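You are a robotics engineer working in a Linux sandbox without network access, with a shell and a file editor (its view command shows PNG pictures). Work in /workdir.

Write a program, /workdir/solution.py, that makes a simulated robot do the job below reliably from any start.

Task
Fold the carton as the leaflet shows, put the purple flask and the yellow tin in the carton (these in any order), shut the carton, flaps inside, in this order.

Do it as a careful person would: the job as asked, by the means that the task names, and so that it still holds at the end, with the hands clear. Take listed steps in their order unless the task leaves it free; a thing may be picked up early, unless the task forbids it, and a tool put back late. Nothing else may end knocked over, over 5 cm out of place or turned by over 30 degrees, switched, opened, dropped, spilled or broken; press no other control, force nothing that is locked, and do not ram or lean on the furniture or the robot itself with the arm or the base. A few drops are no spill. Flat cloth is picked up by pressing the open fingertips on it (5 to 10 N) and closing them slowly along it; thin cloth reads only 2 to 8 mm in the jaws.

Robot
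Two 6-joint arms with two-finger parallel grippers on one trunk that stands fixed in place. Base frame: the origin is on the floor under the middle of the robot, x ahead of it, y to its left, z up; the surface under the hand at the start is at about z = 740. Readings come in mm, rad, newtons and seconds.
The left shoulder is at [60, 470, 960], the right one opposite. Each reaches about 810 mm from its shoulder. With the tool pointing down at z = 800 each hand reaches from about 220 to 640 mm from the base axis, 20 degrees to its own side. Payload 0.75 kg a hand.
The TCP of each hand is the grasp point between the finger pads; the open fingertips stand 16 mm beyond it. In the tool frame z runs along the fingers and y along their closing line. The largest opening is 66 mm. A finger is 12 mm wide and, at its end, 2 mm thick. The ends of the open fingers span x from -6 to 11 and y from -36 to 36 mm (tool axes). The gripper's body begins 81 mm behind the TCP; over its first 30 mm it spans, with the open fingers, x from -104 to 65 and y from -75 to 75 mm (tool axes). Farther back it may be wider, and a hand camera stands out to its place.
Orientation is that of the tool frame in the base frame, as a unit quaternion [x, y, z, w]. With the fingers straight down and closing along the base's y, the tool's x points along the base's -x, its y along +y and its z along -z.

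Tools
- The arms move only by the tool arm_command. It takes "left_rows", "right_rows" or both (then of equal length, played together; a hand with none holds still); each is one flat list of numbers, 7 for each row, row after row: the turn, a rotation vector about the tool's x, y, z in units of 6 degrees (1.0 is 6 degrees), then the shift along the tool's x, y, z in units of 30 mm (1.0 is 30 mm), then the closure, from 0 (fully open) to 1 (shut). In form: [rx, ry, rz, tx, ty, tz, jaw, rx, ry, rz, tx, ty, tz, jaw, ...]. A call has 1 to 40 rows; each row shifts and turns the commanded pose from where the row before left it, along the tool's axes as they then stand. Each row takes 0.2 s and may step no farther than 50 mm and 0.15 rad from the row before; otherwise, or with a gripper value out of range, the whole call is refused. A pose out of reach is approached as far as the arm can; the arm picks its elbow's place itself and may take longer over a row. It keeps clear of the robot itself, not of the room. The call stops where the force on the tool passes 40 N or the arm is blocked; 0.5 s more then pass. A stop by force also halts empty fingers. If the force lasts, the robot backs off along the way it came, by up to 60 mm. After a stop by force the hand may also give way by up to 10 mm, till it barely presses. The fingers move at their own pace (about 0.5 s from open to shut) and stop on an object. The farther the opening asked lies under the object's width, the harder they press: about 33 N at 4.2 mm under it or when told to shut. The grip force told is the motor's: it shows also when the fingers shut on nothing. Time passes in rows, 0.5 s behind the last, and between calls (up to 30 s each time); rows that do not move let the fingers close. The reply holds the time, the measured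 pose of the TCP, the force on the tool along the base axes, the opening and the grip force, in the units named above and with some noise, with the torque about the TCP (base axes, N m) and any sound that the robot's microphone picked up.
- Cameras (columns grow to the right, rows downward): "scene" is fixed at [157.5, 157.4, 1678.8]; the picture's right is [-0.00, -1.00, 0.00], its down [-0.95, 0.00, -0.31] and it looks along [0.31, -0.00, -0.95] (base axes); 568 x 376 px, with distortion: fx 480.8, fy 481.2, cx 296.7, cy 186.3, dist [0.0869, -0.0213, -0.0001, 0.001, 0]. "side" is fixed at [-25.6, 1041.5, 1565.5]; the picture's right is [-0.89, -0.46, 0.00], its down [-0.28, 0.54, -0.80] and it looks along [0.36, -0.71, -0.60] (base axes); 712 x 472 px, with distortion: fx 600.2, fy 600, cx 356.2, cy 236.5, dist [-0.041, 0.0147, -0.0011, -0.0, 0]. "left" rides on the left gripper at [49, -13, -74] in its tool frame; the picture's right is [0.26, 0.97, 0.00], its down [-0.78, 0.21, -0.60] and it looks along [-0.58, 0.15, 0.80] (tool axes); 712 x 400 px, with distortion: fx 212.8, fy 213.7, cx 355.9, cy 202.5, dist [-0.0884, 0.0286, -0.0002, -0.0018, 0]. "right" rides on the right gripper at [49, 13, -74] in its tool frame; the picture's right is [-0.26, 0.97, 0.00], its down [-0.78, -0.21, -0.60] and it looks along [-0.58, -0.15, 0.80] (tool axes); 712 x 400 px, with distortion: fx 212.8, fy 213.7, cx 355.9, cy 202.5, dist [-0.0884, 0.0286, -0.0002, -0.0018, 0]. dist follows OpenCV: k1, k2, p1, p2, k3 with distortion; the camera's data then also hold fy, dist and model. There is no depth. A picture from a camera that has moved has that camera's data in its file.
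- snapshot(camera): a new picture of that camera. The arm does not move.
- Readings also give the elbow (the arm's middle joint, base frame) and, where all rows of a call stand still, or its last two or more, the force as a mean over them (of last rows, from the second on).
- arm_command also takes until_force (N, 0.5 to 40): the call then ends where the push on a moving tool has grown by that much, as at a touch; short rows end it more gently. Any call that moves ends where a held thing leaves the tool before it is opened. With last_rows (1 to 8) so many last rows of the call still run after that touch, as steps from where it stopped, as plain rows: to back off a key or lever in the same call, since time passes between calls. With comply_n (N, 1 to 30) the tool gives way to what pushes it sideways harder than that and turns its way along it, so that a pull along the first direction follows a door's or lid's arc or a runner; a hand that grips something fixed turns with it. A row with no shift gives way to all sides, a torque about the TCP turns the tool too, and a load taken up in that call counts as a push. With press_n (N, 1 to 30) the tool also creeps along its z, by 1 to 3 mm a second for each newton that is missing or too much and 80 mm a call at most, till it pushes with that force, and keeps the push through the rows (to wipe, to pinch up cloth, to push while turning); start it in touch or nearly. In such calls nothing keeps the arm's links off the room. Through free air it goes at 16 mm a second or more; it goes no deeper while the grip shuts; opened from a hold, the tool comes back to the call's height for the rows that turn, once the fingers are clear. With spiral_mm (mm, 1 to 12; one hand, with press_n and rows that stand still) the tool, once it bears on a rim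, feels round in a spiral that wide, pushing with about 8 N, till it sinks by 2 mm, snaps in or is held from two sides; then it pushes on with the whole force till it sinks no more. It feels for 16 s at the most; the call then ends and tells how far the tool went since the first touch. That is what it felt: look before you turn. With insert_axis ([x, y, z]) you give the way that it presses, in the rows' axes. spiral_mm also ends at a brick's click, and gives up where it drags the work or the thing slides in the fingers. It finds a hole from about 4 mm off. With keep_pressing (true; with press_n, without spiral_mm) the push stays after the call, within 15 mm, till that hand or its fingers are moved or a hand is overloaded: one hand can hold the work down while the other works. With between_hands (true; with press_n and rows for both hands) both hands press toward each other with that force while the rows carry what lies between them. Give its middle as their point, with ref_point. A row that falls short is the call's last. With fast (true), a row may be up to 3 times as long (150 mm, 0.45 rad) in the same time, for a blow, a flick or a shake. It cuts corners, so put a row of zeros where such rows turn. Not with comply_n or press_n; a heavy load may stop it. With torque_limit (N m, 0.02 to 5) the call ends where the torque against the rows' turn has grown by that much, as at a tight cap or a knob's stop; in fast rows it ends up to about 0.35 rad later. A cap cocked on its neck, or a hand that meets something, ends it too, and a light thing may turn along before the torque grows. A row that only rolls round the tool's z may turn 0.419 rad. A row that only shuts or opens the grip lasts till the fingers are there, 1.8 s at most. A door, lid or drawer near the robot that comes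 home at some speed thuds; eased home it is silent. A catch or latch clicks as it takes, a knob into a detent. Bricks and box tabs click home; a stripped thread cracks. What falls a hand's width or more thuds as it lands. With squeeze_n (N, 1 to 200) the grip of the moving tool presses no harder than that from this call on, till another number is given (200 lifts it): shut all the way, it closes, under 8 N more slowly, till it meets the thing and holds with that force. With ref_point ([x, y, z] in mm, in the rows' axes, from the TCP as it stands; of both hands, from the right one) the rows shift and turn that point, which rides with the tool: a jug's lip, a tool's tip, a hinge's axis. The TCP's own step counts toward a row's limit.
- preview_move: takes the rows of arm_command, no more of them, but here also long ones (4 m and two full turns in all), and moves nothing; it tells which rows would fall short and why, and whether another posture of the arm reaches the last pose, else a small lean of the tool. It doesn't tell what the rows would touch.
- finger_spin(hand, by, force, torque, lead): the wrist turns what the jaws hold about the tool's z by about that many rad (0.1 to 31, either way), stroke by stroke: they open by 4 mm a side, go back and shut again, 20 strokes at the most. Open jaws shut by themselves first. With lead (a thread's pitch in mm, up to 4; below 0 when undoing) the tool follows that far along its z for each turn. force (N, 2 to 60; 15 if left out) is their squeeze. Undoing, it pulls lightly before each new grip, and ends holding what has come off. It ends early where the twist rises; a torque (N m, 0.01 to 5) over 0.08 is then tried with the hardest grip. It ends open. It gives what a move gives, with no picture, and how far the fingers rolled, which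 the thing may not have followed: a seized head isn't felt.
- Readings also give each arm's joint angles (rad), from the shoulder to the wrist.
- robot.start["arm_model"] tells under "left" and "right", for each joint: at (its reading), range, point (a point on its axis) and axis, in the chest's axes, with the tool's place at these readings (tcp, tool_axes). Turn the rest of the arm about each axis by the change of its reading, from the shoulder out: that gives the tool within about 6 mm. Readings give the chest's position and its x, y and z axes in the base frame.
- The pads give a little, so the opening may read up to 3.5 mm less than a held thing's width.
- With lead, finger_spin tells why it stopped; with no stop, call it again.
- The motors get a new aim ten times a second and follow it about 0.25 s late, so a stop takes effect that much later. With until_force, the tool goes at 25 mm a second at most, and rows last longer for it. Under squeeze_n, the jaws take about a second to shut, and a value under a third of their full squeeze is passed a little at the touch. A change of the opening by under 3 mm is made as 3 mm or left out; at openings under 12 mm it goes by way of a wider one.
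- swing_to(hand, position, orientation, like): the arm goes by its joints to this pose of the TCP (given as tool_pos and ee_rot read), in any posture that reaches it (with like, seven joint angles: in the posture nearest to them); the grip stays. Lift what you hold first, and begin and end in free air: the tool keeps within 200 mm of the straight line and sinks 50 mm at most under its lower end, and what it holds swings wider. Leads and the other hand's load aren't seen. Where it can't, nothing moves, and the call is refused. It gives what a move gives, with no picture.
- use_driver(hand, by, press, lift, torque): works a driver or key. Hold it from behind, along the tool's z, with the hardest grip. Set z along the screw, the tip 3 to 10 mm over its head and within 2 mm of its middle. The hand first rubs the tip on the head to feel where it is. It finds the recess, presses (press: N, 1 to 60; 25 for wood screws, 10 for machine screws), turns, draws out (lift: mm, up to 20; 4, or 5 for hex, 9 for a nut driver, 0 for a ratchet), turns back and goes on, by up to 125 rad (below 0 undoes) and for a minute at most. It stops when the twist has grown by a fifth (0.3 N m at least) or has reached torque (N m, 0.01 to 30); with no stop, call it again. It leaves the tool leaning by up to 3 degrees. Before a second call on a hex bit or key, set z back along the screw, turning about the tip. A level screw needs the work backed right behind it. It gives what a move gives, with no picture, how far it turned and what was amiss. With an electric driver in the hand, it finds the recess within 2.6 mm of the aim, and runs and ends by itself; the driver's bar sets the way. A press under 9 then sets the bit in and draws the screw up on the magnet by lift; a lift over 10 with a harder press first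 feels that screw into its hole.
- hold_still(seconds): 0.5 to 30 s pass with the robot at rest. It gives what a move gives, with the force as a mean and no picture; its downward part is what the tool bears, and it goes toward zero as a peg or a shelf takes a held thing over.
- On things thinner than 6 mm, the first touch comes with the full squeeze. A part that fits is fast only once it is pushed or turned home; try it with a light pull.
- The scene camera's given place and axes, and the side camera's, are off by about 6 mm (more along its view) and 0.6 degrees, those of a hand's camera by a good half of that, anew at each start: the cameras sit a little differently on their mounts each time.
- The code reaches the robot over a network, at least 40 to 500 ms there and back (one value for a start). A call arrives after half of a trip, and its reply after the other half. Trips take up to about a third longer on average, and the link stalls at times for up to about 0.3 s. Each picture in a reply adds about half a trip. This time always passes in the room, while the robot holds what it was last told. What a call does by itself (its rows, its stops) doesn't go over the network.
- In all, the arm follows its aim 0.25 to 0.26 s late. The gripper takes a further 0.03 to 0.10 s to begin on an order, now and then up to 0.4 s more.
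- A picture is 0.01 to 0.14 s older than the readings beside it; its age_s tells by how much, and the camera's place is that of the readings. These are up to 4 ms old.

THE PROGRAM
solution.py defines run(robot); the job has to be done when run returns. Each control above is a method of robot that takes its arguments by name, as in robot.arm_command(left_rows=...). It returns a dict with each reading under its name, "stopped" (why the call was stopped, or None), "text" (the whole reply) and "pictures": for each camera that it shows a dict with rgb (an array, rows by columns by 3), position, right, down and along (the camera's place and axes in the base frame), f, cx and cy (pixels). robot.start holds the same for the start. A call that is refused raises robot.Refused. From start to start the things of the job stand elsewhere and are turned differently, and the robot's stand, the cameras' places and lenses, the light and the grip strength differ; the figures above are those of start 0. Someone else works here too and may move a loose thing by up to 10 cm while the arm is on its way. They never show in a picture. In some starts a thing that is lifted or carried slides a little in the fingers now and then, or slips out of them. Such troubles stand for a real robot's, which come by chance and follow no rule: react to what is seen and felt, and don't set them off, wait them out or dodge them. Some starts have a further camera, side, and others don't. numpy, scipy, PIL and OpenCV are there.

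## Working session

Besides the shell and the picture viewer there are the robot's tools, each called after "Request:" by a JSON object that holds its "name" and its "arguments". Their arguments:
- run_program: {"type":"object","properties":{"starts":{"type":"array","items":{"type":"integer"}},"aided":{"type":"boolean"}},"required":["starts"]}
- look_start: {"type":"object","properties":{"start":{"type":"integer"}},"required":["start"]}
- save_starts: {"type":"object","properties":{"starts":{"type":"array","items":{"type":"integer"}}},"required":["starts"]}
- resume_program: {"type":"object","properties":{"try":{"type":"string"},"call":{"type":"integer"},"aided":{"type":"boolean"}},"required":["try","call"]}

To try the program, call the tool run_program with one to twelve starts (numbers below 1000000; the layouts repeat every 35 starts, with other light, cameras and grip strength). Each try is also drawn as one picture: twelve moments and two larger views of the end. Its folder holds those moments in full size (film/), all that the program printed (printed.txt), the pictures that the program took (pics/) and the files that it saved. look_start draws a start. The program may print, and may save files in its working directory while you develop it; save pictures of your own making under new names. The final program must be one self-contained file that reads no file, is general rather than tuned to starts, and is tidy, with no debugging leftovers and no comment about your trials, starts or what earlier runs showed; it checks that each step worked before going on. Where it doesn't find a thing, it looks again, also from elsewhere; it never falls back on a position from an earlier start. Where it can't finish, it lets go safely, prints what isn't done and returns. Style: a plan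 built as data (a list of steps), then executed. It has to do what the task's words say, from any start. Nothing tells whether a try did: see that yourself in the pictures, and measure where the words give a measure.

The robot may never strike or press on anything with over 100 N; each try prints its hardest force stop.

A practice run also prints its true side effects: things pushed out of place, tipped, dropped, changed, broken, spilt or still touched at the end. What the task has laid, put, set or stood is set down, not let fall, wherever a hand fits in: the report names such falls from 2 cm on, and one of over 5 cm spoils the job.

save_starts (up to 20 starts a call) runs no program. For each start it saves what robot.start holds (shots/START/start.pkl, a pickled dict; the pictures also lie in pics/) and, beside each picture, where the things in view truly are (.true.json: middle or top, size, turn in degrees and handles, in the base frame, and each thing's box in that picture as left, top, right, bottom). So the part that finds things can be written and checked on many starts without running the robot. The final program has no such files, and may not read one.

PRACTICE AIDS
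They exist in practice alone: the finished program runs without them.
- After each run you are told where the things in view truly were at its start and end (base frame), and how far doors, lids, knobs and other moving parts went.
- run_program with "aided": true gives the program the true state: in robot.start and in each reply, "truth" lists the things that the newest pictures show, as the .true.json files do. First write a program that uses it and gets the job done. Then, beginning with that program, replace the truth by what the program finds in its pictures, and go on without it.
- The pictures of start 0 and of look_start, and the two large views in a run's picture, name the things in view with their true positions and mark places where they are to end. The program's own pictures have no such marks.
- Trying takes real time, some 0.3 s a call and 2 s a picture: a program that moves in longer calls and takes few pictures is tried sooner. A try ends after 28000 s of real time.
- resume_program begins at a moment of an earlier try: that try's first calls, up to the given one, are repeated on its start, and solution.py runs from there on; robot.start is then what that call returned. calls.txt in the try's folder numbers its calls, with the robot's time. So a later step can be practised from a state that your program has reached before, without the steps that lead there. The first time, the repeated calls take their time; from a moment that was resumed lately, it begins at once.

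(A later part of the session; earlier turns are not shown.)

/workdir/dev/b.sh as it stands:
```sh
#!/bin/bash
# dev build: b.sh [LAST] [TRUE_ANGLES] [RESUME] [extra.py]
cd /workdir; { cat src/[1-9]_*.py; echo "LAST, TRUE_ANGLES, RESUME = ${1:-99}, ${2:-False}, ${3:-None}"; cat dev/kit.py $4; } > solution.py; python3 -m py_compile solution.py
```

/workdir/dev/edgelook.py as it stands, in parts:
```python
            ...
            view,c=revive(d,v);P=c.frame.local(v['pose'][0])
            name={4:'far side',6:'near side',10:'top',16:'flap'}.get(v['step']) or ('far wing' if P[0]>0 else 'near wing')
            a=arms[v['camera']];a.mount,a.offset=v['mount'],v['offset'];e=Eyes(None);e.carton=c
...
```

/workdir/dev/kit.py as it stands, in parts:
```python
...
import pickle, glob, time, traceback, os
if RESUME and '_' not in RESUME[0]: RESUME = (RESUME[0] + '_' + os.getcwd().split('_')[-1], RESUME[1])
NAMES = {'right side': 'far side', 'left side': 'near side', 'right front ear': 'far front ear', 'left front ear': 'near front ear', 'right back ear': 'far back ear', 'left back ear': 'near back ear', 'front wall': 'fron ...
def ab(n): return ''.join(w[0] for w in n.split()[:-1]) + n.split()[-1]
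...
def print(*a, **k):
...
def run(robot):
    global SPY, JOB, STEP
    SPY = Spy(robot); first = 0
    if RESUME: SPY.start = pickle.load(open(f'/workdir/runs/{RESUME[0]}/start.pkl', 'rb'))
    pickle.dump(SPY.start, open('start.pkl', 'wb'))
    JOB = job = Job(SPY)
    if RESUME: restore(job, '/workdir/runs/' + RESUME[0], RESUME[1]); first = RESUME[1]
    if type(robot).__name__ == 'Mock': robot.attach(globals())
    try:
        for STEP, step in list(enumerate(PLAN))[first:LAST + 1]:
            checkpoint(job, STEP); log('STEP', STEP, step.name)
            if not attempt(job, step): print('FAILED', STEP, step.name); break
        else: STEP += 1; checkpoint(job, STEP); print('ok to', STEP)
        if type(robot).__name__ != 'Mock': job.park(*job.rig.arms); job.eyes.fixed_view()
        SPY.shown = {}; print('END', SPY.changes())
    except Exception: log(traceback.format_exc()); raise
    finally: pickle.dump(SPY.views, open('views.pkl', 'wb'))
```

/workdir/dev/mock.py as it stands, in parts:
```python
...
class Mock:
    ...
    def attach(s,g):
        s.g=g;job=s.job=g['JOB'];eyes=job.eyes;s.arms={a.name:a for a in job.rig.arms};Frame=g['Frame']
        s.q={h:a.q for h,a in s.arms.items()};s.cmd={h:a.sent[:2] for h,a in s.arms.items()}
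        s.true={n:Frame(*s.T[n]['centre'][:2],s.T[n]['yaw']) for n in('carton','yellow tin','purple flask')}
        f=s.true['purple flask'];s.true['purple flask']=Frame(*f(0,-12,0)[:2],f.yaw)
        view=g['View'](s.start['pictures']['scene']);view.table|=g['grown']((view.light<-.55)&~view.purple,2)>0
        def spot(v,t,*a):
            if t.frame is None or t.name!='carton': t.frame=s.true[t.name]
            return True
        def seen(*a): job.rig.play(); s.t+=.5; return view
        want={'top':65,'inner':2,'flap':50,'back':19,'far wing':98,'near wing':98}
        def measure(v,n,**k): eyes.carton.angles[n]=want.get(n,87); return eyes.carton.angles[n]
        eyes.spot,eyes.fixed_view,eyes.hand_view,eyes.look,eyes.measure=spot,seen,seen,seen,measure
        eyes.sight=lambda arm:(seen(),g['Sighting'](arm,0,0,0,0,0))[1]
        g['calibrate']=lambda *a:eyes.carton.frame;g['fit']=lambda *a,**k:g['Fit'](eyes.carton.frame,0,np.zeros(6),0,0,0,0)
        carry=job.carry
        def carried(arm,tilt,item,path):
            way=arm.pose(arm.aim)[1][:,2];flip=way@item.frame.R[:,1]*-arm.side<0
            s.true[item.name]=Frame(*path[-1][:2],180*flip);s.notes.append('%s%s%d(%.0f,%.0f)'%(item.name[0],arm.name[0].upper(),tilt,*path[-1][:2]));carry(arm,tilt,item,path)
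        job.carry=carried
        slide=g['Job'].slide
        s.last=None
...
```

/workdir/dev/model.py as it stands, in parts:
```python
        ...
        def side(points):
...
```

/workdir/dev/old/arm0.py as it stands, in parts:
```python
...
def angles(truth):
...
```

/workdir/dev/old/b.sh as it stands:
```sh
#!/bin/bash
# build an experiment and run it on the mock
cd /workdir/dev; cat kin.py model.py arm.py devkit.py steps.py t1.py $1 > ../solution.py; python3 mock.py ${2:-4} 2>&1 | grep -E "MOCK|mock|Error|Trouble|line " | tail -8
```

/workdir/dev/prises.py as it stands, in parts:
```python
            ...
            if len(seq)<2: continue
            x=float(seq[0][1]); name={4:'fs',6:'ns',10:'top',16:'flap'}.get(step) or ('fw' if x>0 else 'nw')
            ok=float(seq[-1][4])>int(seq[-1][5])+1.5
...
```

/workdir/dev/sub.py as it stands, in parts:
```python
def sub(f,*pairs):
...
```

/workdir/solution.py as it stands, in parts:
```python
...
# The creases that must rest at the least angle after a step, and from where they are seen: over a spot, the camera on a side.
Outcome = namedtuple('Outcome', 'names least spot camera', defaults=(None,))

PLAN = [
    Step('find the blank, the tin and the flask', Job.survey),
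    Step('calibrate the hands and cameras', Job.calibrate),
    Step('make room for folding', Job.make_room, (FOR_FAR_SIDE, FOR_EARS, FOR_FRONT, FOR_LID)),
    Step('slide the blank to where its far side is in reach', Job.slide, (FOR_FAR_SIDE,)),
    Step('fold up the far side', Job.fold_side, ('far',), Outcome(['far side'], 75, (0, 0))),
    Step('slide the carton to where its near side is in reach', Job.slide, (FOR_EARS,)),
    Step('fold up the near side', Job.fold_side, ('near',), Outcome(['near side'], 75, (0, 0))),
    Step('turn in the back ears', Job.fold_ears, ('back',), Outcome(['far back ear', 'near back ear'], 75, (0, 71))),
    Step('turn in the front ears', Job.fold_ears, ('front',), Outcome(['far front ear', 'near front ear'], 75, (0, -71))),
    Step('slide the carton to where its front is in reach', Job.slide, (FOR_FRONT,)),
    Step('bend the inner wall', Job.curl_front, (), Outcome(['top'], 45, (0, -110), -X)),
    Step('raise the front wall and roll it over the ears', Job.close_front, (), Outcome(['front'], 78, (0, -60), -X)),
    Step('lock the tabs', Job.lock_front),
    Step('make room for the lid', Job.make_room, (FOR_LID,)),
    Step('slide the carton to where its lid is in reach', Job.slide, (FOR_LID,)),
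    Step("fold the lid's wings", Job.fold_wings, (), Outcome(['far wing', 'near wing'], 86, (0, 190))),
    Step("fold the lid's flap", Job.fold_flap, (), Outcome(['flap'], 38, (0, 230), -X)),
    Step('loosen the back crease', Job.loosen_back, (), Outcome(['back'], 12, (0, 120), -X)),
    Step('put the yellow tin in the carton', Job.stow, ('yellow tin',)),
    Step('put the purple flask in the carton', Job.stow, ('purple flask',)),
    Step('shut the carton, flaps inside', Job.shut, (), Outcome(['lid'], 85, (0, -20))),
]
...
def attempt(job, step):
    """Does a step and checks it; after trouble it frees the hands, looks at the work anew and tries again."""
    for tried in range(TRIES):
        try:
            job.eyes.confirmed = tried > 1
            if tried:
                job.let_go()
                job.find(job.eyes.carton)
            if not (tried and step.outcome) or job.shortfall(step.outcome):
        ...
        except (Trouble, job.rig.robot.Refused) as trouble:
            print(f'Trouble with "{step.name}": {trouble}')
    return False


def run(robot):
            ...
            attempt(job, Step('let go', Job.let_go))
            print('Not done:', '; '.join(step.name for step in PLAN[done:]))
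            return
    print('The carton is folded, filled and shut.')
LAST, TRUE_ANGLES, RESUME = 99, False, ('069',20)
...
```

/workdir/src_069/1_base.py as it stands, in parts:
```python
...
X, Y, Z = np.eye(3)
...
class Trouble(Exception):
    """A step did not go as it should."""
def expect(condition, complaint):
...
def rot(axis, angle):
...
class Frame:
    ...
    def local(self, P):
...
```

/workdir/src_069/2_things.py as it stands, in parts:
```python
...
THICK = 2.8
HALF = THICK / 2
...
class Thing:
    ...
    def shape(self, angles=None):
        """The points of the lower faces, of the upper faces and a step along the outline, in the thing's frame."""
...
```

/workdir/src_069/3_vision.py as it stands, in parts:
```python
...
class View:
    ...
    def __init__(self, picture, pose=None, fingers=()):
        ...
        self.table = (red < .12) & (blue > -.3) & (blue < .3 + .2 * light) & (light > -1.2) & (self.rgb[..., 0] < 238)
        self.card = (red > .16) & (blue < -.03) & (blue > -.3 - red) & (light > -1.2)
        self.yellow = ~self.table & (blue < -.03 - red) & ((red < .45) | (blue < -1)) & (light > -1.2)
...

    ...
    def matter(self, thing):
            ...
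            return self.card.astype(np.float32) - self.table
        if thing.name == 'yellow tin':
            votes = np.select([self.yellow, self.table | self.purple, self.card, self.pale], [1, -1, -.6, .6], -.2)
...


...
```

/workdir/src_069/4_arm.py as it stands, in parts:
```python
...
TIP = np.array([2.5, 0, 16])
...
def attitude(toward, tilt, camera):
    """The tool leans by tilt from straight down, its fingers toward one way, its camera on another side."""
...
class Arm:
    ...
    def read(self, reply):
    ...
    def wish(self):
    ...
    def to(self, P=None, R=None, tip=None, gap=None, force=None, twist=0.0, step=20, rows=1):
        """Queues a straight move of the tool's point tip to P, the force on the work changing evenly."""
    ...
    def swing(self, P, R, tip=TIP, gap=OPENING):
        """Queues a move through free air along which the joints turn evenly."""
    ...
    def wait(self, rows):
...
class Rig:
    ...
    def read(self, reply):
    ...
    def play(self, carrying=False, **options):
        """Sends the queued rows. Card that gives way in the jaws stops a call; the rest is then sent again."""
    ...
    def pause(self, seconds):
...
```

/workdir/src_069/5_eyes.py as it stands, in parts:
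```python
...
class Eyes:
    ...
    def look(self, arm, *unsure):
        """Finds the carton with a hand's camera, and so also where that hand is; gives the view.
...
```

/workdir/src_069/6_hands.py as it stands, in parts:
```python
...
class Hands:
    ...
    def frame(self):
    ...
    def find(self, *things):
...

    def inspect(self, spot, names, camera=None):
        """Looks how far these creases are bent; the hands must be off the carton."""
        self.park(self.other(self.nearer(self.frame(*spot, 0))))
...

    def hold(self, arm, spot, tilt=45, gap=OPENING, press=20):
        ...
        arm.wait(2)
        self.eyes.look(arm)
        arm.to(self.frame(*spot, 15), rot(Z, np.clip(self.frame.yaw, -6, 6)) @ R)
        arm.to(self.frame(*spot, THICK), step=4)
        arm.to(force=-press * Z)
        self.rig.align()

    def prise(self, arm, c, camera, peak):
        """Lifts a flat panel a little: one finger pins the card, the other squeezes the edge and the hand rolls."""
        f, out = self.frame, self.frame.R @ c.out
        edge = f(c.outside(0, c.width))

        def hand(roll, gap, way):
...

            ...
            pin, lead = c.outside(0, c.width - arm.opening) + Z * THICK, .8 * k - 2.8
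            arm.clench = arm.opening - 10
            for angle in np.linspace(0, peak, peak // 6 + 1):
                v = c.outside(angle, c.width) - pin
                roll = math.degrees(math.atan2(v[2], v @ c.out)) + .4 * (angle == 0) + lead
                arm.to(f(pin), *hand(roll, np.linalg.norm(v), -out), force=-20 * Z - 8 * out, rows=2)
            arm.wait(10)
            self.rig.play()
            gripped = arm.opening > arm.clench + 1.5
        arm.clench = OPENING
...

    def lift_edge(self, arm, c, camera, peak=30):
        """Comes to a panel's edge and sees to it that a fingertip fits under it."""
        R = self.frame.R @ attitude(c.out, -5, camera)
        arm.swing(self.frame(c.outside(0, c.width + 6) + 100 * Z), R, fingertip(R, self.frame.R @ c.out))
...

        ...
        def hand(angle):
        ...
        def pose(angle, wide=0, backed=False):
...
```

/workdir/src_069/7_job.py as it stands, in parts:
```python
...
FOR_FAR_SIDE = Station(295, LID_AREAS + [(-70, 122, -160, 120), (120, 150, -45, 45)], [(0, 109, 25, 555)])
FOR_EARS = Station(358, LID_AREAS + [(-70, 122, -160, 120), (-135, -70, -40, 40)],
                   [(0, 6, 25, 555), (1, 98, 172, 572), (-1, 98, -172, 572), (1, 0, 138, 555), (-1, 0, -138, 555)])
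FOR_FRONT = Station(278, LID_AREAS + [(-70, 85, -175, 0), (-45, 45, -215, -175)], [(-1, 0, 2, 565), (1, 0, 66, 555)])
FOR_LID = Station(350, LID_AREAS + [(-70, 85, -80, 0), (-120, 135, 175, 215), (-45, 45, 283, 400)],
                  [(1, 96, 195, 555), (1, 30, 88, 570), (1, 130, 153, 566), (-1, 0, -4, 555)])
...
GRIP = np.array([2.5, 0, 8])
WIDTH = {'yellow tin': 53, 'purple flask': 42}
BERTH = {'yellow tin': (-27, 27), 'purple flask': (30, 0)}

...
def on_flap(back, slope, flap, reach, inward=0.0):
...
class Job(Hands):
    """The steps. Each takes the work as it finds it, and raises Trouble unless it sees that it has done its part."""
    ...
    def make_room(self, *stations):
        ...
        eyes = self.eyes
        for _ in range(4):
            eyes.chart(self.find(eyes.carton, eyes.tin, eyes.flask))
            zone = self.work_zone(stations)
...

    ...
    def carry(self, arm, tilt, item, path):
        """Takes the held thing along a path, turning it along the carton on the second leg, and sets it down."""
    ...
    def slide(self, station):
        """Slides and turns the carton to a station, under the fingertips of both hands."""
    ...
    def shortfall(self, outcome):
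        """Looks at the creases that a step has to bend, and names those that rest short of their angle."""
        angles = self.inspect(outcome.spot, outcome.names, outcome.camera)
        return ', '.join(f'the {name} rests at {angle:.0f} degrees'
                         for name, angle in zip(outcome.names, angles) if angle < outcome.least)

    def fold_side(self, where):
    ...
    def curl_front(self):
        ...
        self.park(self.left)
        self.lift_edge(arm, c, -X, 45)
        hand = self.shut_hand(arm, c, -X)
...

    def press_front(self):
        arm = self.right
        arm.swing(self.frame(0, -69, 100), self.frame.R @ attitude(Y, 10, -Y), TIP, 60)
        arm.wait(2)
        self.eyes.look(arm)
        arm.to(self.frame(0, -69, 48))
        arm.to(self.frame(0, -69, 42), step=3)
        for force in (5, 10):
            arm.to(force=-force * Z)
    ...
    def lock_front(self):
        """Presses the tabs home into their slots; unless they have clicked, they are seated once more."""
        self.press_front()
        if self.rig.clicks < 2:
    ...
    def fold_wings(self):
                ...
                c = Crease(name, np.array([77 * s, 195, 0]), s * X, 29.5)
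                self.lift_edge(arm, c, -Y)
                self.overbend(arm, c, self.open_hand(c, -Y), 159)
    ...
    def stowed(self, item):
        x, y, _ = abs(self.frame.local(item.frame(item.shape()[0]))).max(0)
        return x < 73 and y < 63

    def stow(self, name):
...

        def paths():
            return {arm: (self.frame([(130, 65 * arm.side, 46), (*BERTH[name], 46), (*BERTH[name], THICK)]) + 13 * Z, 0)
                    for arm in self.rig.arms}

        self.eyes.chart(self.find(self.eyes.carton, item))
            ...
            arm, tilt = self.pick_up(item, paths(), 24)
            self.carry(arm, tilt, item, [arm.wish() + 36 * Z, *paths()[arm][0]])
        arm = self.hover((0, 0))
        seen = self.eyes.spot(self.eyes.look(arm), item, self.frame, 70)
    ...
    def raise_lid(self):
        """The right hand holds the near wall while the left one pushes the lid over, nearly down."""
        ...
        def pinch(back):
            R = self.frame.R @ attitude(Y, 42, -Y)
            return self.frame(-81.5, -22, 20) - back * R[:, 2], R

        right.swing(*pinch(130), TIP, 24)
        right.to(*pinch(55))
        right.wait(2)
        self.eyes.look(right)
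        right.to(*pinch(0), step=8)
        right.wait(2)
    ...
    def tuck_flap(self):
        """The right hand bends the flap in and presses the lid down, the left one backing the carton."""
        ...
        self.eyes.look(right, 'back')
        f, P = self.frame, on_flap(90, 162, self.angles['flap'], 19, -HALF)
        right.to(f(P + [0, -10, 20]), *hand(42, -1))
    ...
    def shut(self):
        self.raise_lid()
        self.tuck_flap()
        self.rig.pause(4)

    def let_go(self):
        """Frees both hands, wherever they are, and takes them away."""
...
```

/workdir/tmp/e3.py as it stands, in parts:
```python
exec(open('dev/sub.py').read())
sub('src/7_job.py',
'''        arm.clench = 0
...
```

```bash
cd /workdir; cat > tmp/e1.py <<'EOF'
exec(open('/workdir/dev/sub.py').read())
sub('src/3_vision.py',
"""        self.card = (red > .16) & (blue < -.03)""",
"""        self.card = ((red > .16) | (self.rgb[..., 0] > 248)) & (blue < -.03)""")
sub('src/6_hands.py',
"""    def prise(self, arm, c, camera, peak):""", """    def prise(self, arm, c, camera, peak, firmly):""",
"""            arm.clench = arm.opening - 10
            for angle in np.linspace(0, peak, peak // 6 + 1):
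""",
"""            arm.clench = arm.opening - (14 if firmly else 10)
            for angle in np.linspace(0, peak, math.ceil(peak / 6) + 1):
""",
"""force=-20 * Z - 8 * out, rows=2)
            arm.wait(10)
            self.rig.play()
""",
"""force=-20 * Z - min(peak, 8) * out, rows=2)
            arm.wait(min(peak // 2, 10))
            self.rig.play(squeeze_n=14 if firmly else 11)
""",
'''    def lift_edge(self, arm, c, camera, peak=30):
        """Comes to a panel's edge and sees to it that a fingertip fits under it."""
''',
'''    def lift_edge(self, arm, c, camera, peaks=(30,) * 4):
        """Comes to a panel's edge and sees to it that a fingertip fits under it.

        A narrow panel is eased first with a small lift, which gives the finger a deeper bite for the full one.
        """
''',
"""        self.eyes.look(arm)
        for _ in range(3):
            if self.angles[c.name] > 8:
                return
            if self.prise(arm, c, camera, peak):
                self.angles[c.name] = 12
            self.eyes.look(arm)
        expect(self.angles[c.name] > 8, f'the edge of the {c.name} does not come up')
""",
"""        if self.angles[c.name] > 8 and self.eyes.measure(self.eyes.look(arm, c.name), c.name) > 20:
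            return
        self.angles[c.name] = 0
        for peak in peaks:
            self.eyes.look(arm)
            if self.prise(arm, c, camera, peak, firmly=peak > peaks[0]) and peak == max(peaks):
                self.angles[c.name] = 12
                self.eyes.look(arm)
                return
        raise Trouble(f'the edge of the {c.name} does not come up')
""",
"""    def inspect(self, spot, names, camera=None):
""", """    def inspect(self, names, spot, camera=None):
""")
sub('src/7_job.py',
"""self.lift_edge(arm, c, -X, 45)""", """self.lift_edge(arm, c, -X, (45,) * 4)""",
"""                self.lift_edge(arm, c, -Y)""", """                self.lift_edge(arm, c, -Y, (4, 30, 30) * 2)""",
"""        for _ in range(4):
            goal, spots""", """        for _ in range(7):
            goal, spots""",
"""        angles = self.inspect(outcome.spot, outcome.names, outcome.camera)
        return ', '.join(f'the {name} rests at {angle:.0f} degrees'
                         for name, angle in zip(outcome.names, angles) if angle < outcome.least)
""",
"""        angles = self.inspect(*outcome)
        return ', '.join(f'the {name} rests at {angle:.0f} degrees'
                         for (name, least), angle in zip(outcome.least.items(), angles) if angle < least)
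""",
"""    def press_front(self):
        arm = self.right
        arm.swing(self.frame(0, -69, 100), self.frame.R @ attitude(Y, 10, -Y), TIP, 60)
        arm.wait(2)
        self.eyes.look(arm)
        arm.to(self.frame(0, -69, 48))
        arm.to(self.frame(0, -69, 42), step=3)
""",
'''    def press_down(self, y):
        """Presses on the carton's top with both fingertips of the right hand."""
        arm = self.right
        arm.swing(self.frame(0, y, 100), self.frame.R @ attitude(Y, 10, -Y), TIP, 60)
        arm.wait(2)
        self.eyes.look(arm)
        arm.to(self.frame(0, y, 48))
        arm.to(self.frame(0, y, 42), step=3)
''',
"self.press_front()", "self.press_down(-69)",
"""        x, y, _ = abs(self.frame.local(item.frame(item.shape()[0]))).max(0)
        return x < 73 and y < 63
""",
'''        """Tells whether a thing lies on the carton's floor, clear of where the lid's flap and wings go."""
        x, y, _ = self.frame.local(item.frame(item.shape()[0])).T
        return abs(x).max() < 71 and -61 < y.min() and y.max() < 68
''',
"""        def paths():
            return {arm: (self.frame([(130, 65 * arm.side, 46), (*BERTH[name], 46), (*BERTH[name], THICK)]) + 13 * Z, 0)
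                    for arm in self.rig.arms}
""",
"""        def paths(shift=0):
            x, y = BERTH[name] + shift * Y[:2]
            return {arm: (self.frame([(130, 65 * arm.side, 46), (x, y, 46), (x, y, THICK)]) + 13 * Z, 0) for arm in self.rig.arms}
""",
"""            self.carry(arm, tilt, item, [arm.wish() + 36 * Z, *paths()[arm][0]])
""",
"""            cap_to_front = np.sign(arm.pose(arm.aim)[1][:, 2] @ item.frame.R[:, 1]) * arm.side * (item is self.eyes.flask)
            self.carry(arm, tilt, item, [arm.wish() + 36 * Z, *paths(8 * cap_to_front)[arm][0]])
""",
"'purple flask': (30, 0)", "'purple flask': (30, -2)",
"""            R = self.frame.R @ attitude(Y, 42, -Y)
            return self.frame(-81.5, -22, 20) - back * R[:, 2], R

        right.swing(*pinch(130), TIP, 24)
        right.to(*pinch(55))
        right.wait(2)
        self.eyes.look(right)
""",
"""            R = self.frame.R @ rot(Y, -7) @ attitude(Y, 46, -Y)
            return self.frame(-80.5, -20, 22) - back * R[:, 2], R

        right.swing(*pinch(130), TIP, 24)
        right.to(*pinch(55))
        right.wait(2)
        self.eyes.look(right, 'back')
""",
"""        self.raise_lid()
        self.tuck_flap()
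        self.rig.pause(4)
""",
"""        if self.angles['lid'] < 72:
            self.raise_lid()
            self.tuck_flap()
        else:
            self.press_down(-52)
        self.rig.pause(4)
""")
EOF
python3 tmp/e1.py; cat > src/8_plan.py <<'EOF'


# ---------------------------------------------------------------- the plan

# The carton is slid to a step's station before its action, and the outcome is looked at after it.
Step = namedtuple('Step', 'name action arguments station outcome', defaults=((), None, None))

# The least angles at which creases must rest, and from where they are seen: over a spot, the camera on a side.
Outcome = namedtuple('Outcome', 'least spot camera', defaults=(None,))

PLAN = [
    Step('find the blank, the tin and the flask', Job.survey),
    Step('calibrate the hands and cameras', Job.calibrate),
    Step('make room for folding', Job.make_room, (FOR_FAR_SIDE, FOR_EARS, FOR_FRONT, FOR_LID)),
    Step('fold up the far side', Job.fold_side, ('far',), FOR_FAR_SIDE, Outcome({'far side': 75}, (0, 0))),
    Step('fold up the near side', Job.fold_side, ('near',), FOR_EARS, Outcome({'near side': 75}, (0, 0))),
    Step('turn in the back ears', Job.fold_ears, ('back',), FOR_EARS,
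         Outcome({'far back ear': 75, 'near back ear': 75}, (0, 71))),
    Step('turn in the front ears', Job.fold_ears, ('front',), FOR_EARS,
         Outcome({'far front ear': 75, 'near front ear': 75}, (0, -71))),
    Step('bend the inner wall', Job.curl_front, (), FOR_FRONT, Outcome({'top': 45}, (0, -110), -X)),
    Step('raise the front wall and roll it over the ears', Job.close_front, (), None, Outcome({'front': 78}, (0, -60), -X)),
    Step('lock the tabs', Job.lock_front),
    Step('make room for the lid', Job.make_room, (FOR_LID,)),
    Step("fold the lid's wings", Job.fold_wings, (), FOR_LID, Outcome({'far wing': 86, 'near wing': 86}, (0, 190))),
    Step("fold the lid's flap", Job.fold_flap, (), FOR_LID, Outcome({'flap': 38}, (0, 230), -X)),
    Step('loosen the back crease', Job.loosen_back, (), FOR_LID, Outcome({'back': 12}, (0, 120), -X)),
    Step('put the yellow tin in the carton', Job.stow, ('yellow tin',)),
    Step('put the purple flask in the carton', Job.stow, ('purple flask',)),
    Step('shut the carton, flaps inside', Job.shut, (), None, Outcome({'lid': 85, 'far wing': 40, 'near wing': 40}, (0, -20))),
]
TRIES = 5


def attempt(job, step):
    """Does a step and checks it; after trouble it frees the hands, looks at the work anew and tries again."""
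    for tried in range(TRIES):
        try:
            job.eyes.confirmed = tried > 0
            if tried:
                job.let_go()
                job.find(job.eyes.carton)
            if not (tried and step.outcome) or job.shortfall(step.outcome):
                if step.station:
                    job.slide(step.station)
                step.action(job, *step.arguments)
                shortfall = step.outcome and job.shortfall(step.outcome)
                expect(not shortfall, shortfall)
            job.rig.play()
            return True
        except (Trouble, job.rig.robot.Refused) as trouble:
            print(f'Trouble with "{step.name}": {trouble}')
    return False


def run(robot):
    job = Job(robot)
    for done, step in enumerate(PLAN):
        if not attempt(job, step):
            attempt(job, Step('let go', Job.let_go))
            print('Not done:', '; '.join(step.name for step in PLAN[done:]))
            return
    print('The carton is folded, filled and shut.')
EOF
grep -n "inspect" src/*.py; python3 dev/looks.py 069_start{2,11,8} | fold -w 220; cat dev/mock.py | head -70
```

```text
src/6_hands.py:84:    def inspect(self, names, spot, camera=None):
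src/7_job.py:227:        angles = self.inspect(*outcome)
069_start2 65l:59/0 67r:92/0 72l:45/1 74r:102/0 82r:100/0 88r:111/0 91l:73/1 93r:122/1 98l:23/1 100r:71/0 110r:68/0 116r:121/0 119r:100/0 121l:99/1 125l:80/1 131l:132/0 134l:46/0 136r:80/0 140r:88/0 146r:180/0 149r:79/0 
157r:70/0 159l:NONE 166r:78/0 168r:69/0 170l:68/1 176r:81/0 179l:37/8 186r:69/0 188l:53/0 190r:150/12 210r:66/0 213r:216/1 217r:105/0 219l:84/0 227l:82/0 235l:84/0 240l:55/0 249l:55/0 257l:57/0 266l:52/0 272l:221/0 275r:
92/0 277l:55/0 286l:52/0 292l:84/0 295r:94/6 297l:57/1 305l:74/0 309r:164/1 316r:160/2 320r:182/2 327r:152/2 330r:261/0 339r:93/0 348r:151/0
069_start11 55l:49/0 57r:92/0 62l:55/0 64r:95/0 69l:47/0 71r:78/0 79r:76/0 85r:80/0 88l:40/1 90r:81/0 95l:103/0 97r:74/0 105r:76/0 111r:126/0 114r:103/0 116l:94/1 120l:68/0 125r:127/0 128l:71/0 130r:68/0 134r:63/0 140r:1
79/0 143l:72/1 145r:98/7 150r:73/0 160r:72/0 162r:74/0 170r:75/0 172l:60/0 178r:70/0 181l:26/2 183r:185/2 209r:64/0 212r:184/3 216l:31/4 223l:32/4 230l:30/4 232r:40/0 237r:99/0 239l:83/0 247l:82/0 252l:51/0 261l:52/0 270
l:54/0 276l:204/0 279r:78/0 281l:55/0 290l:53/0 296l:78/0 299r:76/8 301l:61/2 309l:71/0 313r:134/0 320r:129/0 324r:130/1 331r:120/2 334r:204/0 343r:82/0 352r:137/0
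069_start8 54l:80/0 56r:149/1 61l:66/0 63r:112/0 68l:62/0 70r:108/0 75r:117/0 77l:113/0 85l:108/0 91l:46/0 94l:59/0 96r:100/0 101r:128/3 103l:125/0 112l:105/0 118l:94/0 121r:88/0 123l:92/0 127l:80/1 132l:157/0 135l:62/0 
137r:67/0 141r:43/0 147r:182/0 150l:65/0 152r:124/0 157l:34/0 159r:80/0 164r:72/0 172r:58/0 174l:25/2 180r:82/0 183l:42/0 185r:174/3 205r:67/0 208r:188/2 212l:36/0 214r:41/9 219r:90/1 221l:60/0 229l:56/0 237l:59/0 242l:3
5/0 247l:31/0 253l:83/0 256r:73/0 258l:55/0 267l:55/0 273l:85/0 276r:92/0 278l:77/4 286l:71/0 296r:142/1 303r:137/0 307r:142/0 315r:131/1 323r:134/1 331r:148/1 334r:221/0 343r:107/0 352r:148/0
"""contact-free stand-in for the robot: catches crashes, reach problems and near misses before a real try"""
import sys,pickle,glob,json,os,numpy as np,cv2
from scipy.spatial.transform import Rotation as Rot
from scipy.spatial import cKDTree
def box(x,y,z,n=12): return np.array([(a,b,c) for a in np.linspace(*x,2+int((x[1]-x[0])/n)) for b in np.linspace(*y,2+int((y[1]-y[0])/n)) for c in np.linspace(*z,2+int((z[1]-z[0])/n))])
D405=np.array([(-100-12*u+36*v,y,-88-18*u-23*v) for u in(0,.5,1) for v in np.linspace(0,1,5) for y in(-21,-7,7,21)])
BODY=np.vstack([box((-21,21),(-75,75),(-100,-81),9),box((20,65),(-22,22),(-88,-70),9),D405,box((-70,-28),(-18,18),(-135,-118)),box((-30,30),(-30,30),(-235,-100),15)])
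class Mock:
    class Refused(Exception): pass
    def __init__(s,st):
        s.start=pickle.load(open(f'/workdir/shots/{st}/start.pkl','rb'));s.T={}
        for f in glob.glob(f'/workdir/shots/{st}/pics/*.true.json'):
            t=json.load(open(f))
            for x in (t if isinstance(t,list) else t['things']): s.T[x['name']]=x
        s.start.setdefault('text','');s.t=0;s.worst={};s.notes=[]
    def attach(s,g):
        s.g=g;job=s.job=g['JOB'];eyes=job.eyes;s.arms={a.name:a for a in job.rig.arms};Frame=g['Frame']
        s.q={h:a.q for h,a in s.arms.items()};s.cmd={h:a.sent[:2] for h,a in s.arms.items()}
        s.true={n:Frame(*s.T[n]['centre'][:2],s.T[n]['yaw']) for n in('carton','yellow tin','purple flask')}
        f=s.true['purple flask'];s.true['purple flask']=Frame(*f(0,-12,0)[:2],f.yaw)
        view=g['View'](s.start['pictures']['scene']);view.table|=g['grown']((view.light<-.55)&~view.purple,2)>0
        def spot(v,t,*a):
            if t.frame is None or t.name!='carton': t.frame=s.true[t.name]
            return True
        def seen(*a): job.rig.play(); s.t+=.5; return view
        want={'top':65,'inner':2,'flap':50,'back':19,'far wing':98,'near wing':98}
        def measure(v,n,**k): eyes.carton.angles[n]=want.get(n,87); return eyes.carton.angles[n]
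        eyes.spot,eyes.fixed_view,eyes.hand_view,eyes.look,eyes.measure=spot,seen,seen,seen,measure
        eyes.sight=lambda arm:(seen(),g['Sighting'](arm,0,0,0,0,0))[1]
        g['calibrate']=lambda *a:eyes.carton.frame;g['fit']=lambda *a,**k:g['Fit'](eyes.carton.frame,0,np.zeros(6),0,0,0,0)
        carry=job.carry
        def carried(arm,tilt,item,path):
            way=arm.pose(arm.aim)[1][:,2];flip=way@item.frame.R[:,1]*-arm.side<0
            s.true[item.name]=Frame(*path[-1][:2],180*flip);s.notes.append('%s%s%d(%.0f,%.0f)'%(item.name[0],arm.name[0].upper(),tilt,*path[-1][:2]));carry(arm,tilt,item,path)
        job.carry=carried
        slide=g['Job'].slide
        s.last=None
    def note(s,key,value,limit):
        if value<limit and value<s.worst.get((s.g['STEP'],key),1e9): s.worst[s.g['STEP'],key]=value
    def reply(s):
        r={k:v for k,v in s.start.items() if k not in('pictures','arm_model')}; r.update(text='click',stopped=None,clock=s.t,pictures={})
        f=s.job.frame
        if f and f is not s.last: s.last=f; s.notes.append('C%d(%.0f,%.0f)'%(s.g['STEP'],f.x,f.y))
        for h,a in s.arms.items():
            p,R=a.chain.forward(a.aim)[:2]; r[h+'_joint angles']=np.insert(a.aim,2,0).tolist(); r[h+'_tool_pos']=p.tolist(); r[h+'_ee_rot']=Rot.from_matrix(R).as_quat().tolist(); r[h+'_opening']=a.gap+3*(s.g['STEP'] in(4,6,10,15,16) and 50<a.gap<57)
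        return r
    def swing_to(s,hand,position,orientation,like=None):
        s.cmd[hand]=(np.array(position),Rot.from_quat(orientation).as_matrix()); s.t+=1; return s.reply()
    def arm_command(s,left_rows=None,right_rows=None,**kw):
        rows={h:np.reshape(r,(-1,7)) for h,r in(('left',left_rows),('right',right_rows)) if r is not None};n=len(next(iter(rows.values())));assert n<=40 and all(len(r)==n for r in rows.values())
        for k in range(n):
            for h in rows:
                r=rows[h][k];ch=s.arms[h].chain;p,R=s.cmd[h]; assert np.linalg.norm(r[:3])*np.radians(6)<=.15 and np.linalg.norm(r[3:6])*30<=50 and 0<=r[6]<=1,(h,r)
                s.cmd[h]=(p+R@r[3:6]*30,R@Rot.from_rotvec(np.radians(6)*r[:3]).as_matrix()); q,e=ch.inverse(*s.cmd[h],s.q[h])
                s.note('reach '+h[0],-e,-1);s.note('jump '+h[0],-np.abs(q-s.q[h]).max()*100,-30);s.note('q5 '+h[0],q[4]*100,25);s.q[h]=q
            if k%2==0 or k==n-1:
                B={}
                for h,a in s.arms.items():
                    p,R=a.chain.forward(s.q[h]+s.g['SAG']*a.chain.weight(s.q[h]))[:2];B[h]=p+np.vstack([BODY,s.g['FINGER']+[0,15,0],(s.g['FINGER']+[0,15,0])*[1,-1,1]])@R.T
                    if h in rows: near=B[h][B[h][:,2]<836];s.note('platform '+h[0],near[:,0].min()-178 if len(near) else 99,12)
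                if np.linalg.norm(s.cmd['left'][0]-s.cmd['right'][0])<330:
                    d,i=cKDTree(B['left']).query(B['right']);j=d.argmin();s.note('hands',d[j],18)
                    if os.environ.get('V') and d[j]<18:
                        PT=np.vstack([BODY,s.g['FINGER'],s.g['FINGER']]);print(s.g['STEP'],s.g['SPY'].n,k,'%.0f'%d[j],*[s.job.frame.local(s.cmd[h][0]).round() for h in s.arms],PT[i[j]].round(),PT[j].round())
        s.t+=.2*n+.8; return s.reply()
    def hold_still(s,seconds): s.t+=seconds; return s.reply()
if __name__=='__main__':
    os.makedirs('/workdir/tmp/mock',exist_ok=True); os.chdir('/workdir/tmp/mock')
    for st in map(int,sys.argv[1:]):
        g={};exec(compile(open('/workdir/solution.py').read(),'/workdir/solution.py','exec'),g);m=Mock(st);out=[]
```

```bash
cd /workdir; cat > tmp/e2.py <<'EOF'
exec(open('/workdir/dev/sub.py').read())
sub('src/7_job.py', "on_flap(90, 162, self.angles['flap'], 19, -HALF)", "on_flap(90, 162, min(self.angles['flap'], 52), 19, -HALF)")
sub('dev/mock.py', "in(4,6,10,15,16)", "in(3,4,7,11,12)")
sub('dev/prises.py', "(4,6,10,15,16)", "(3,4,7,11,12)", "{4:'fs',6:'ns',10:'top',16:'flap'}", "{3:'fs',4:'ns',7:'top',12:'flap'}")
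sub('dev/kit.py', "first = RESUME[1]", "first = RESUME[-1]", "os.getcwd().split('_')[-1], RESUME[1])", "os.getcwd().split('_')[-1], *RESUME[1:])")
EOF
python3 tmp/e2.py; dev/b.sh; time python3 dev/mock.py 0 3 12 2>&1 | cut -c1-400
```

```text
0 1032s C1(420,178) yR18(538,-92) C3(310,176) C4(370,80) C7(370,-4) yR12(343,23) pL42(570,152) pL18(400,2) | 4:platform l=12 11:hands=10 16:hands=14
3 1061s C1(315,-132) pR30(570,-200) yR18(534,-84) C3(310,-120) C4(370,-76) C7(290,-68) C11(362,-24) yR12(335,3) pR12(392,-34) | 4:hands=18 4:platform r=12 11:hands=9 16:hands=15
12 1033s C1(345,-22) C3(310,44) C4(370,44) C7(290,24) C11(362,-20) yR12(335,7) pL18(392,-30) | 4:hands=18 4:platform l=11 8:jump r=-31 11:hands=9 16:hands=15
real	0m44.255s
user	0m44.227s
sys	0m0.143s
```

```bash
cd /workdir; dev/b.sh
```

```text
(no output)
```

Request:
{"name": "run_program", "arguments": {"starts": [0,3,4,7,12,13,14,15,16,17,18,19], "aided": true}}

```text
start 0: the program ran to its end; ended at 1262 s after 360 calls; force stops 0; side effects: none; picture: runs/084_start0/film.png
truly, at the start (base frame, mm): carton middle [420.0, 178.0, 741.0], turned -11.0 degrees; purple flask middle [596.0, 128.0, 753.0], turned 160.0 degrees; carton inside top [420.0, 179.0, 743.0], turned -11.0 degrees; yellow tin middle [474.0, -46.0, 753.0], turned 18.0 degrees; carton inner wall middle [394.0, 43.0, 741.0], turned to 0.0 degrees (shut 90.0, open 0.0); carton left front ear middle [303.0, 105.0, 741.0], turned to 0.0 degrees (shut 90.0, open 0.0); carton wall top middle [398.0, 64.0, 741.0], turned to 0.0 degrees (shut 90.0, open 0.0); carton front wall middle [402.0, 86.0, 741.0], turned to -0.0 degrees (shut 90.0, open 0.0); carton left back ear middle [339.0, 288.0, 741.0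], turned to 0.0 degrees (shut 90.0, open 0.0); large gear middle [275.0, -215.0, 752.0], turned 90.0 degrees; carton left lid wing middle [366.0, 376.0, 741.0], turned to 0.0 degrees (shut 90.0, open 0.0); carton back wall middle [438.0, 269.0, 741.0], turned to -0.0 degrees (shut 90.0, open 0.0); carton left side middle [321.0, 197.0, 741.0], turned to 0.0 degrees (shut 90.0, open 0.0); carton lid middle [455.0, 356.0, 741.0], turned to 0.0 degrees (shut 90.0, open 0.0); battery cell middle [400.0, -222.0, 752.0], turned -90.0 degrees; carton right front ear middle [501.0, 66.0, 741.0], turned to 0.0 degrees (shut 90.0, open 0.0)
truly, at the end (base frame, mm): carton middle [357.0, -32.0, 741.0], turned -2.0 degrees; purple flask middle [388.0, -27.0, 756.0], turned 177.0 degrees; carton inside top [357.0, -30.0, 743.0], turned -2.0 degrees; yellow tin middle [319.0, -5.0, 756.0], turned 47.0 degrees; speed knob middle [275.0, -525.0, 750.0], turned 90.0 degrees; turntable base middle [439.0, -445.0, 764.0], turned -90.0 degrees; brass pinion middle [275.0, -360.0, 750.0], turned 90.0 degrees; orange roller middle [372.0, -290.0, 755.0], turned 180.0 degrees; blue gear middle [275.0, -295.0, 750.0], turned 90.0 degrees; orange roller middle [426.0, -290.0, 755.0], turned 0.0 degrees; orange roller middle [484.0, -290.0, 755.0], turned 180.0 degrees; turntable platter middle [440.0, -680.0, 756.0], turned 90.0 degrees; battery cell middle [400.0, -222.0, 752.0], turned -90.0 degrees; parts board middle [455.0, -250.0, 743.0], turned -90.0 degrees; large gear middle [275.0, -215.0, 752.0], turned 90.0 degrees; orange roller middle [540.0, -290.0, 755.0], turned 180.0 degrees
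truly, parts that move: carton inner wall turns from 90 (shut) to 0 (open) degrees: 0 at the start, -1 to 98.8 on the way, 95.7 at the end; carton left front ear turns from 90 (shut) to 0 (open) degrees: 0 at the start, -21.3 to 153.4 on the way, 89.5 at the end; carton wall top turns from 90 (shut) to 0 (open) degrees: 0 at the start, -0.2 to 107.4 on the way, 84.4 at the end; carton front wall turns from 90 (shut) to 0 (open) degrees: -0 at the start, -0.1 to 91.1 on the way, 89.3 at the end; carton left back ear turns from 90 (shut) to 0 (open) degrees: 0 at the start, -21.3 to 156.1 on the way, 89.5 at the end; carton left lid wing turns from 90 (shut) to 0 (open) degrees: 0 at the start, 0 to 165 on the way, 96.5 at the end; carton back wall turns from 90 (shut) to 0 (open) degrees: -0 at the start, -0.4 to 90.7 on the way, 86.7 at the end; carton left side turns from 90 (shut) to 0 (open) degrees: 0 at the start, 0 to 143.6 on the way, 88.9 at the end
ok to 17
END carton=357,-32,741,-2,0 pflask=388,-27,756,177,0 ytin=319,-5,756,47,0 inner=96 nfear=90 top=84 front=89 nbear=90 nwing=96 back=87 nside=89 lid=93 ffear=90 flap=85 fbear=89 fwing=100 fside=89

start 3: the program ran to its end; ended at 1155 s after 358 calls; force stops 0; side effects: none; picture: runs/084_start3/film.png
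truly, at the start (base frame, mm): carton middle [315.0, -132.0, 741.0], turned 5.0 degrees; purple flask middle [508.0, 47.0, 753.0], turned -54.0 degrees; carton inside top [315.0, -130.0, 743.0], turned 5.0 degrees; yellow tin middle [510.0, -106.0, 753.0], turned 103.0 degrees; carton right lid wing middle [391.0, 59.0, 741.0], turned to 0.0 degrees (shut 90.0, open 0.0); carton lid middle [300.0, 48.0, 741.0], turned to 0.0 degrees (shut 90.0, open 0.0); carton lid flap middle [293.0, 132.0, 741.0], turned to 0.0 degrees (shut 90.0, open 0.0); battery cell middle [460.0, -372.0, 752.0], turned -90.0 degrees; carton back wall middle [307.0, -39.0, 741.0], turned to -0.0 degrees (shut 90.0, open 0.0); carton right back ear middle [408.0, -32.0, 741.0], turned to 0.0 degrees (shut 90.0, open 0.0); carton right front ear middle [423.0, -218.0, 741.0], turned to 0.0 degrees (shut 90.0, open 0.0); battery cell middle [350.0, -372.0, 752.0], turned -90.0 degrees; carton left lid wing middle [209.0, 43.0, 741.0], turned to 0.0 degrees (shut 90.0, open 0.0); carton inner wall middle [327.0, -269.0, 741.0], turned to 0.0 degrees (shut 90.0, open 0.0); parts board middle [405.0, -400.0, 743.0], turned -90.0 degrees; carton wall top middle [325.0, -247.0, 741.0], turned to 0.0 degrees (shut 90.0, open 0.0)
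truly, at the end (base frame, mm): carton middle [351.0, -36.0, 741.0], turned -5.0 degrees; purple flask middle [392.0, -33.0, 756.0], turned 3.0 degrees; carton inside top [351.0, -34.0, 743.0], turned -5.0 degrees; yellow tin middle [328.0, -8.0, 756.0], turned 113.0 degrees; orange roller middle [322.0, -440.0, 755.0], turned 180.0 degrees; orange roller middle [376.0, -440.0, 755.0], turned 0.0 degrees; orange roller middle [434.0, -440.0, 755.0], turned 180.0 degrees; battery cell middle [350.0, -372.0, 752.0], turned -90.0 degrees; parts board middle [405.0, -400.0, 743.0], turned -90.0 degrees; blue gear middle [225.0, -445.0, 750.0], turned 90.0 degrees; brass pinion middle [225.0, -510.0, 750.0], turned 90.0 degrees; purple t-shirt middle [384.0, 609.0, 758.0], its own corners (two of the hem, then the upper outer ends) [[167.0, 723.0, 742.0], [217.0, 427.0, 742.0], [482.0, 364.0, 743.0], [499.0, 753.0, 748.0]], the middle of its top edge [551.0, 617.0, 747.0], 34% lying open; turntable base middle [389.0, -595.0, 764.0], turned -90.0 degrees; orange roller middle [490.0, -440.0, 755.0], turned 180.0 degrees; large gear middle [225.0, -365.0, 752.0], turned 90.0 degrees; battery cell middle [460.0, -372.0, 752.0], turned -90.0 degrees
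truly, parts that move: carton right lid wing turns from 90 (shut) to 0 (open) degrees: 0 at the start, 0 to 172 on the way, 100.7 at the end; carton lid turns from 90 (shut) to 0 (open) degrees: 0 at the start, -0.4 to 93.2 on the way, 93.2 at the end; carton lid flap turns from 90 (shut) to 0 (open) degrees: 0 at the start, 0 to 97.2 on the way, 85.9 at the end; carton back wall turns from 90 (shut) to 0 (open) degrees: -0 at the start, -0.4 to 90.7 on the way, 86.7 at the end; carton right back ear turns from 90 (shut) to 0 (open) degrees: 0 at the start, -19.1 to 154.2 on the way, 89.3 at the end; carton right front ear turns from 90 (shut) to 0 (open) degrees: 0 at the start, -19.1 to 153.1 on the way, 89.5 at the end; carton left lid wing turns from 90 (shut) to 0 (open) degrees: 0 at the start, 0 to 165.1 on the way, 96.4 at the end; carton inner wall turns from 90 (shut) to 0 (open) degrees: 0 at the start, -1.1 to 99.6 on the way, 94.3 at the end
ok to 17
END carton=351,-36,741,-5,0 pflask=392,-33,756,3,0 ytin=328,-8,756,113,0 fwing=101 lid=93 flap=86 back=87 fbear=89 ffear=90 nwing=96 inner=94 top=85 nbear=89 fside=89 nside=89 front=89 nfear=90

start 4: the program ran to its end; ended at 1263 s after 441 calls; force stops 1, the hardest at 43 N; side effects: none; picture: runs/084_start4/film.png
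truly, at the start (base frame, mm): carton middle [344.0, -38.0, 741.0], turned 6.0 degrees; purple flask middle [524.0, 21.0, 753.0], turned 123.0 degrees; carton inside top [344.0, -36.0, 743.0], turned 6.0 degrees; yellow tin middle [525.0, -186.0, 753.0], turned -146.0 degrees; carton lid middle [324.0, 142.0, 741.0], turned to 0.0 degrees (shut 90.0, open 0.0); carton back wall middle [334.0, 55.0, 741.0], turned to -0.0 degrees (shut 90.0, open 0.0); carton right lid wing middle [414.0, 155.0, 741.0], turned to 0.0 degrees (shut 90.0, open 0.0); carton left lid wing middle [233.0, 135.0, 741.0], turned to 0.0 degrees (shut 90.0, open 0.0); carton right back ear middle [434.0, 65.0, 741.0], turned to 0.0 degrees (shut 90.0, open 0.0); carton lid flap middle [314.0, 225.0, 741.0], turned to 0.0 degrees (shut 90.0, open 0.0); carton inner wall middle [360.0, -175.0, 741.0], turned to 0.0 degrees (shut 90.0, open 0.0); carton left back ear middle [234.0, 43.0, 741.0], turned to 0.0 degrees (shut 90.0, open 0.0); carton wall top middle [357.0, -153.0, 741.0], turned to 0.0 degrees (shut 90.0, open 0.0); carton front wall middle [355.0, -130.0, 741.0], turned to -0.0 degrees (shut 90.0, open 0.0); carton left front ear middle [255.0, -143.0, 741.0], turned to 0.0 degrees (shut 90.0, open 0.0); battery cell middle [350.0, -372.0, 752.0], turned -90.0 degrees
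truly, at the end (base frame, mm): carton middle [360.0, -36.0, 741.0], turned 0.0 degrees; purple flask middle [393.0, -38.0, 756.0], turned 179.0 degrees; carton inside top [360.0, -34.0, 743.0], turned 0.0 degrees; yellow tin middle [332.0, -9.0, 756.0], turned -147.0 degrees; orange roller middle [322.0, -440.0, 755.0], turned 180.0 degrees; orange roller middle [376.0, -440.0, 755.0], turned 0.0 degrees; battery cell middle [350.0, -372.0, 752.0], turned -90.0 degrees; orange roller middle [434.0, -440.0, 755.0], turned 180.0 degrees; parts board middle [405.0, -400.0, 743.0], turned -90.0 degrees; blue gear middle [225.0, -445.0, 750.0], turned 90.0 degrees; purple t-shirt middle [384.0, 609.0, 758.0], its own corners (two of the hem, then the upper outer ends) [[167.0, 723.0, 742.0], [217.0, 427.0, 742.0], [482.0, 364.0, 743.0], [499.0, 753.0, 748.0]], the middle of its top edge [551.0, 617.0, 747.0], 34% lying open; brass pinion middle [225.0, -510.0, 750.0], turned 90.0 degrees; turntable base middle [389.0, -595.0, 764.0], turned -90.0 degrees; large gear middle [225.0, -365.0, 752.0], turned 90.0 degrees; orange roller middle [490.0, -440.0, 755.0], turned 180.0 degrees; battery cell middle [460.0, -372.0, 752.0], turned -90.0 degrees
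truly, parts that move: carton lid turns from 90 (shut) to 0 (open) degrees: 0 at the start, -0.3 to 93.3 on the way, 93.3 at the end; carton back wall turns from 90 (shut) to 0 (open) degrees: -0 at the start, -0.4 to 90.7 on the way, 86.7 at the end; carton right lid wing turns from 90 (shut) to 0 (open) degrees: 0 at the start, 0 to 172 on the way, 100 at the end; carton left lid wing turns from 90 (shut) to 0 (open) degrees: 0 at the start, 0 to 164.5 on the way, 95.8 at the end; carton right back ear turns from 90 (shut) to 0 (open) degrees: 0 at the start, -21.1 to 152.2 on the way, 89.3 at the end; carton lid flap turns from 90 (shut) to 0 (open) degrees: 0 at the start, 0 to 96.6 on the way, 85.8 at the end; carton inner wall turns from 90 (shut) to 0 (open) degrees: 0 at the start, -1.4 to 107.4 on the way, 94.2 at the end; carton left back ear turns from 90 (shut) to 0 (open) degrees: 0 at the start, -18 to 156.4 on the way, 89.4 at the end
Trouble with "fold the lid's wings": the edge of the far wing does not come up
Trouble with "fold the lid's wings": a move was cut short: stopped in row 1 (left hand): the force on the tool passed its limit at 43 N (the readings are from after the stop); the commanded pose is now the measured one
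ok to 17
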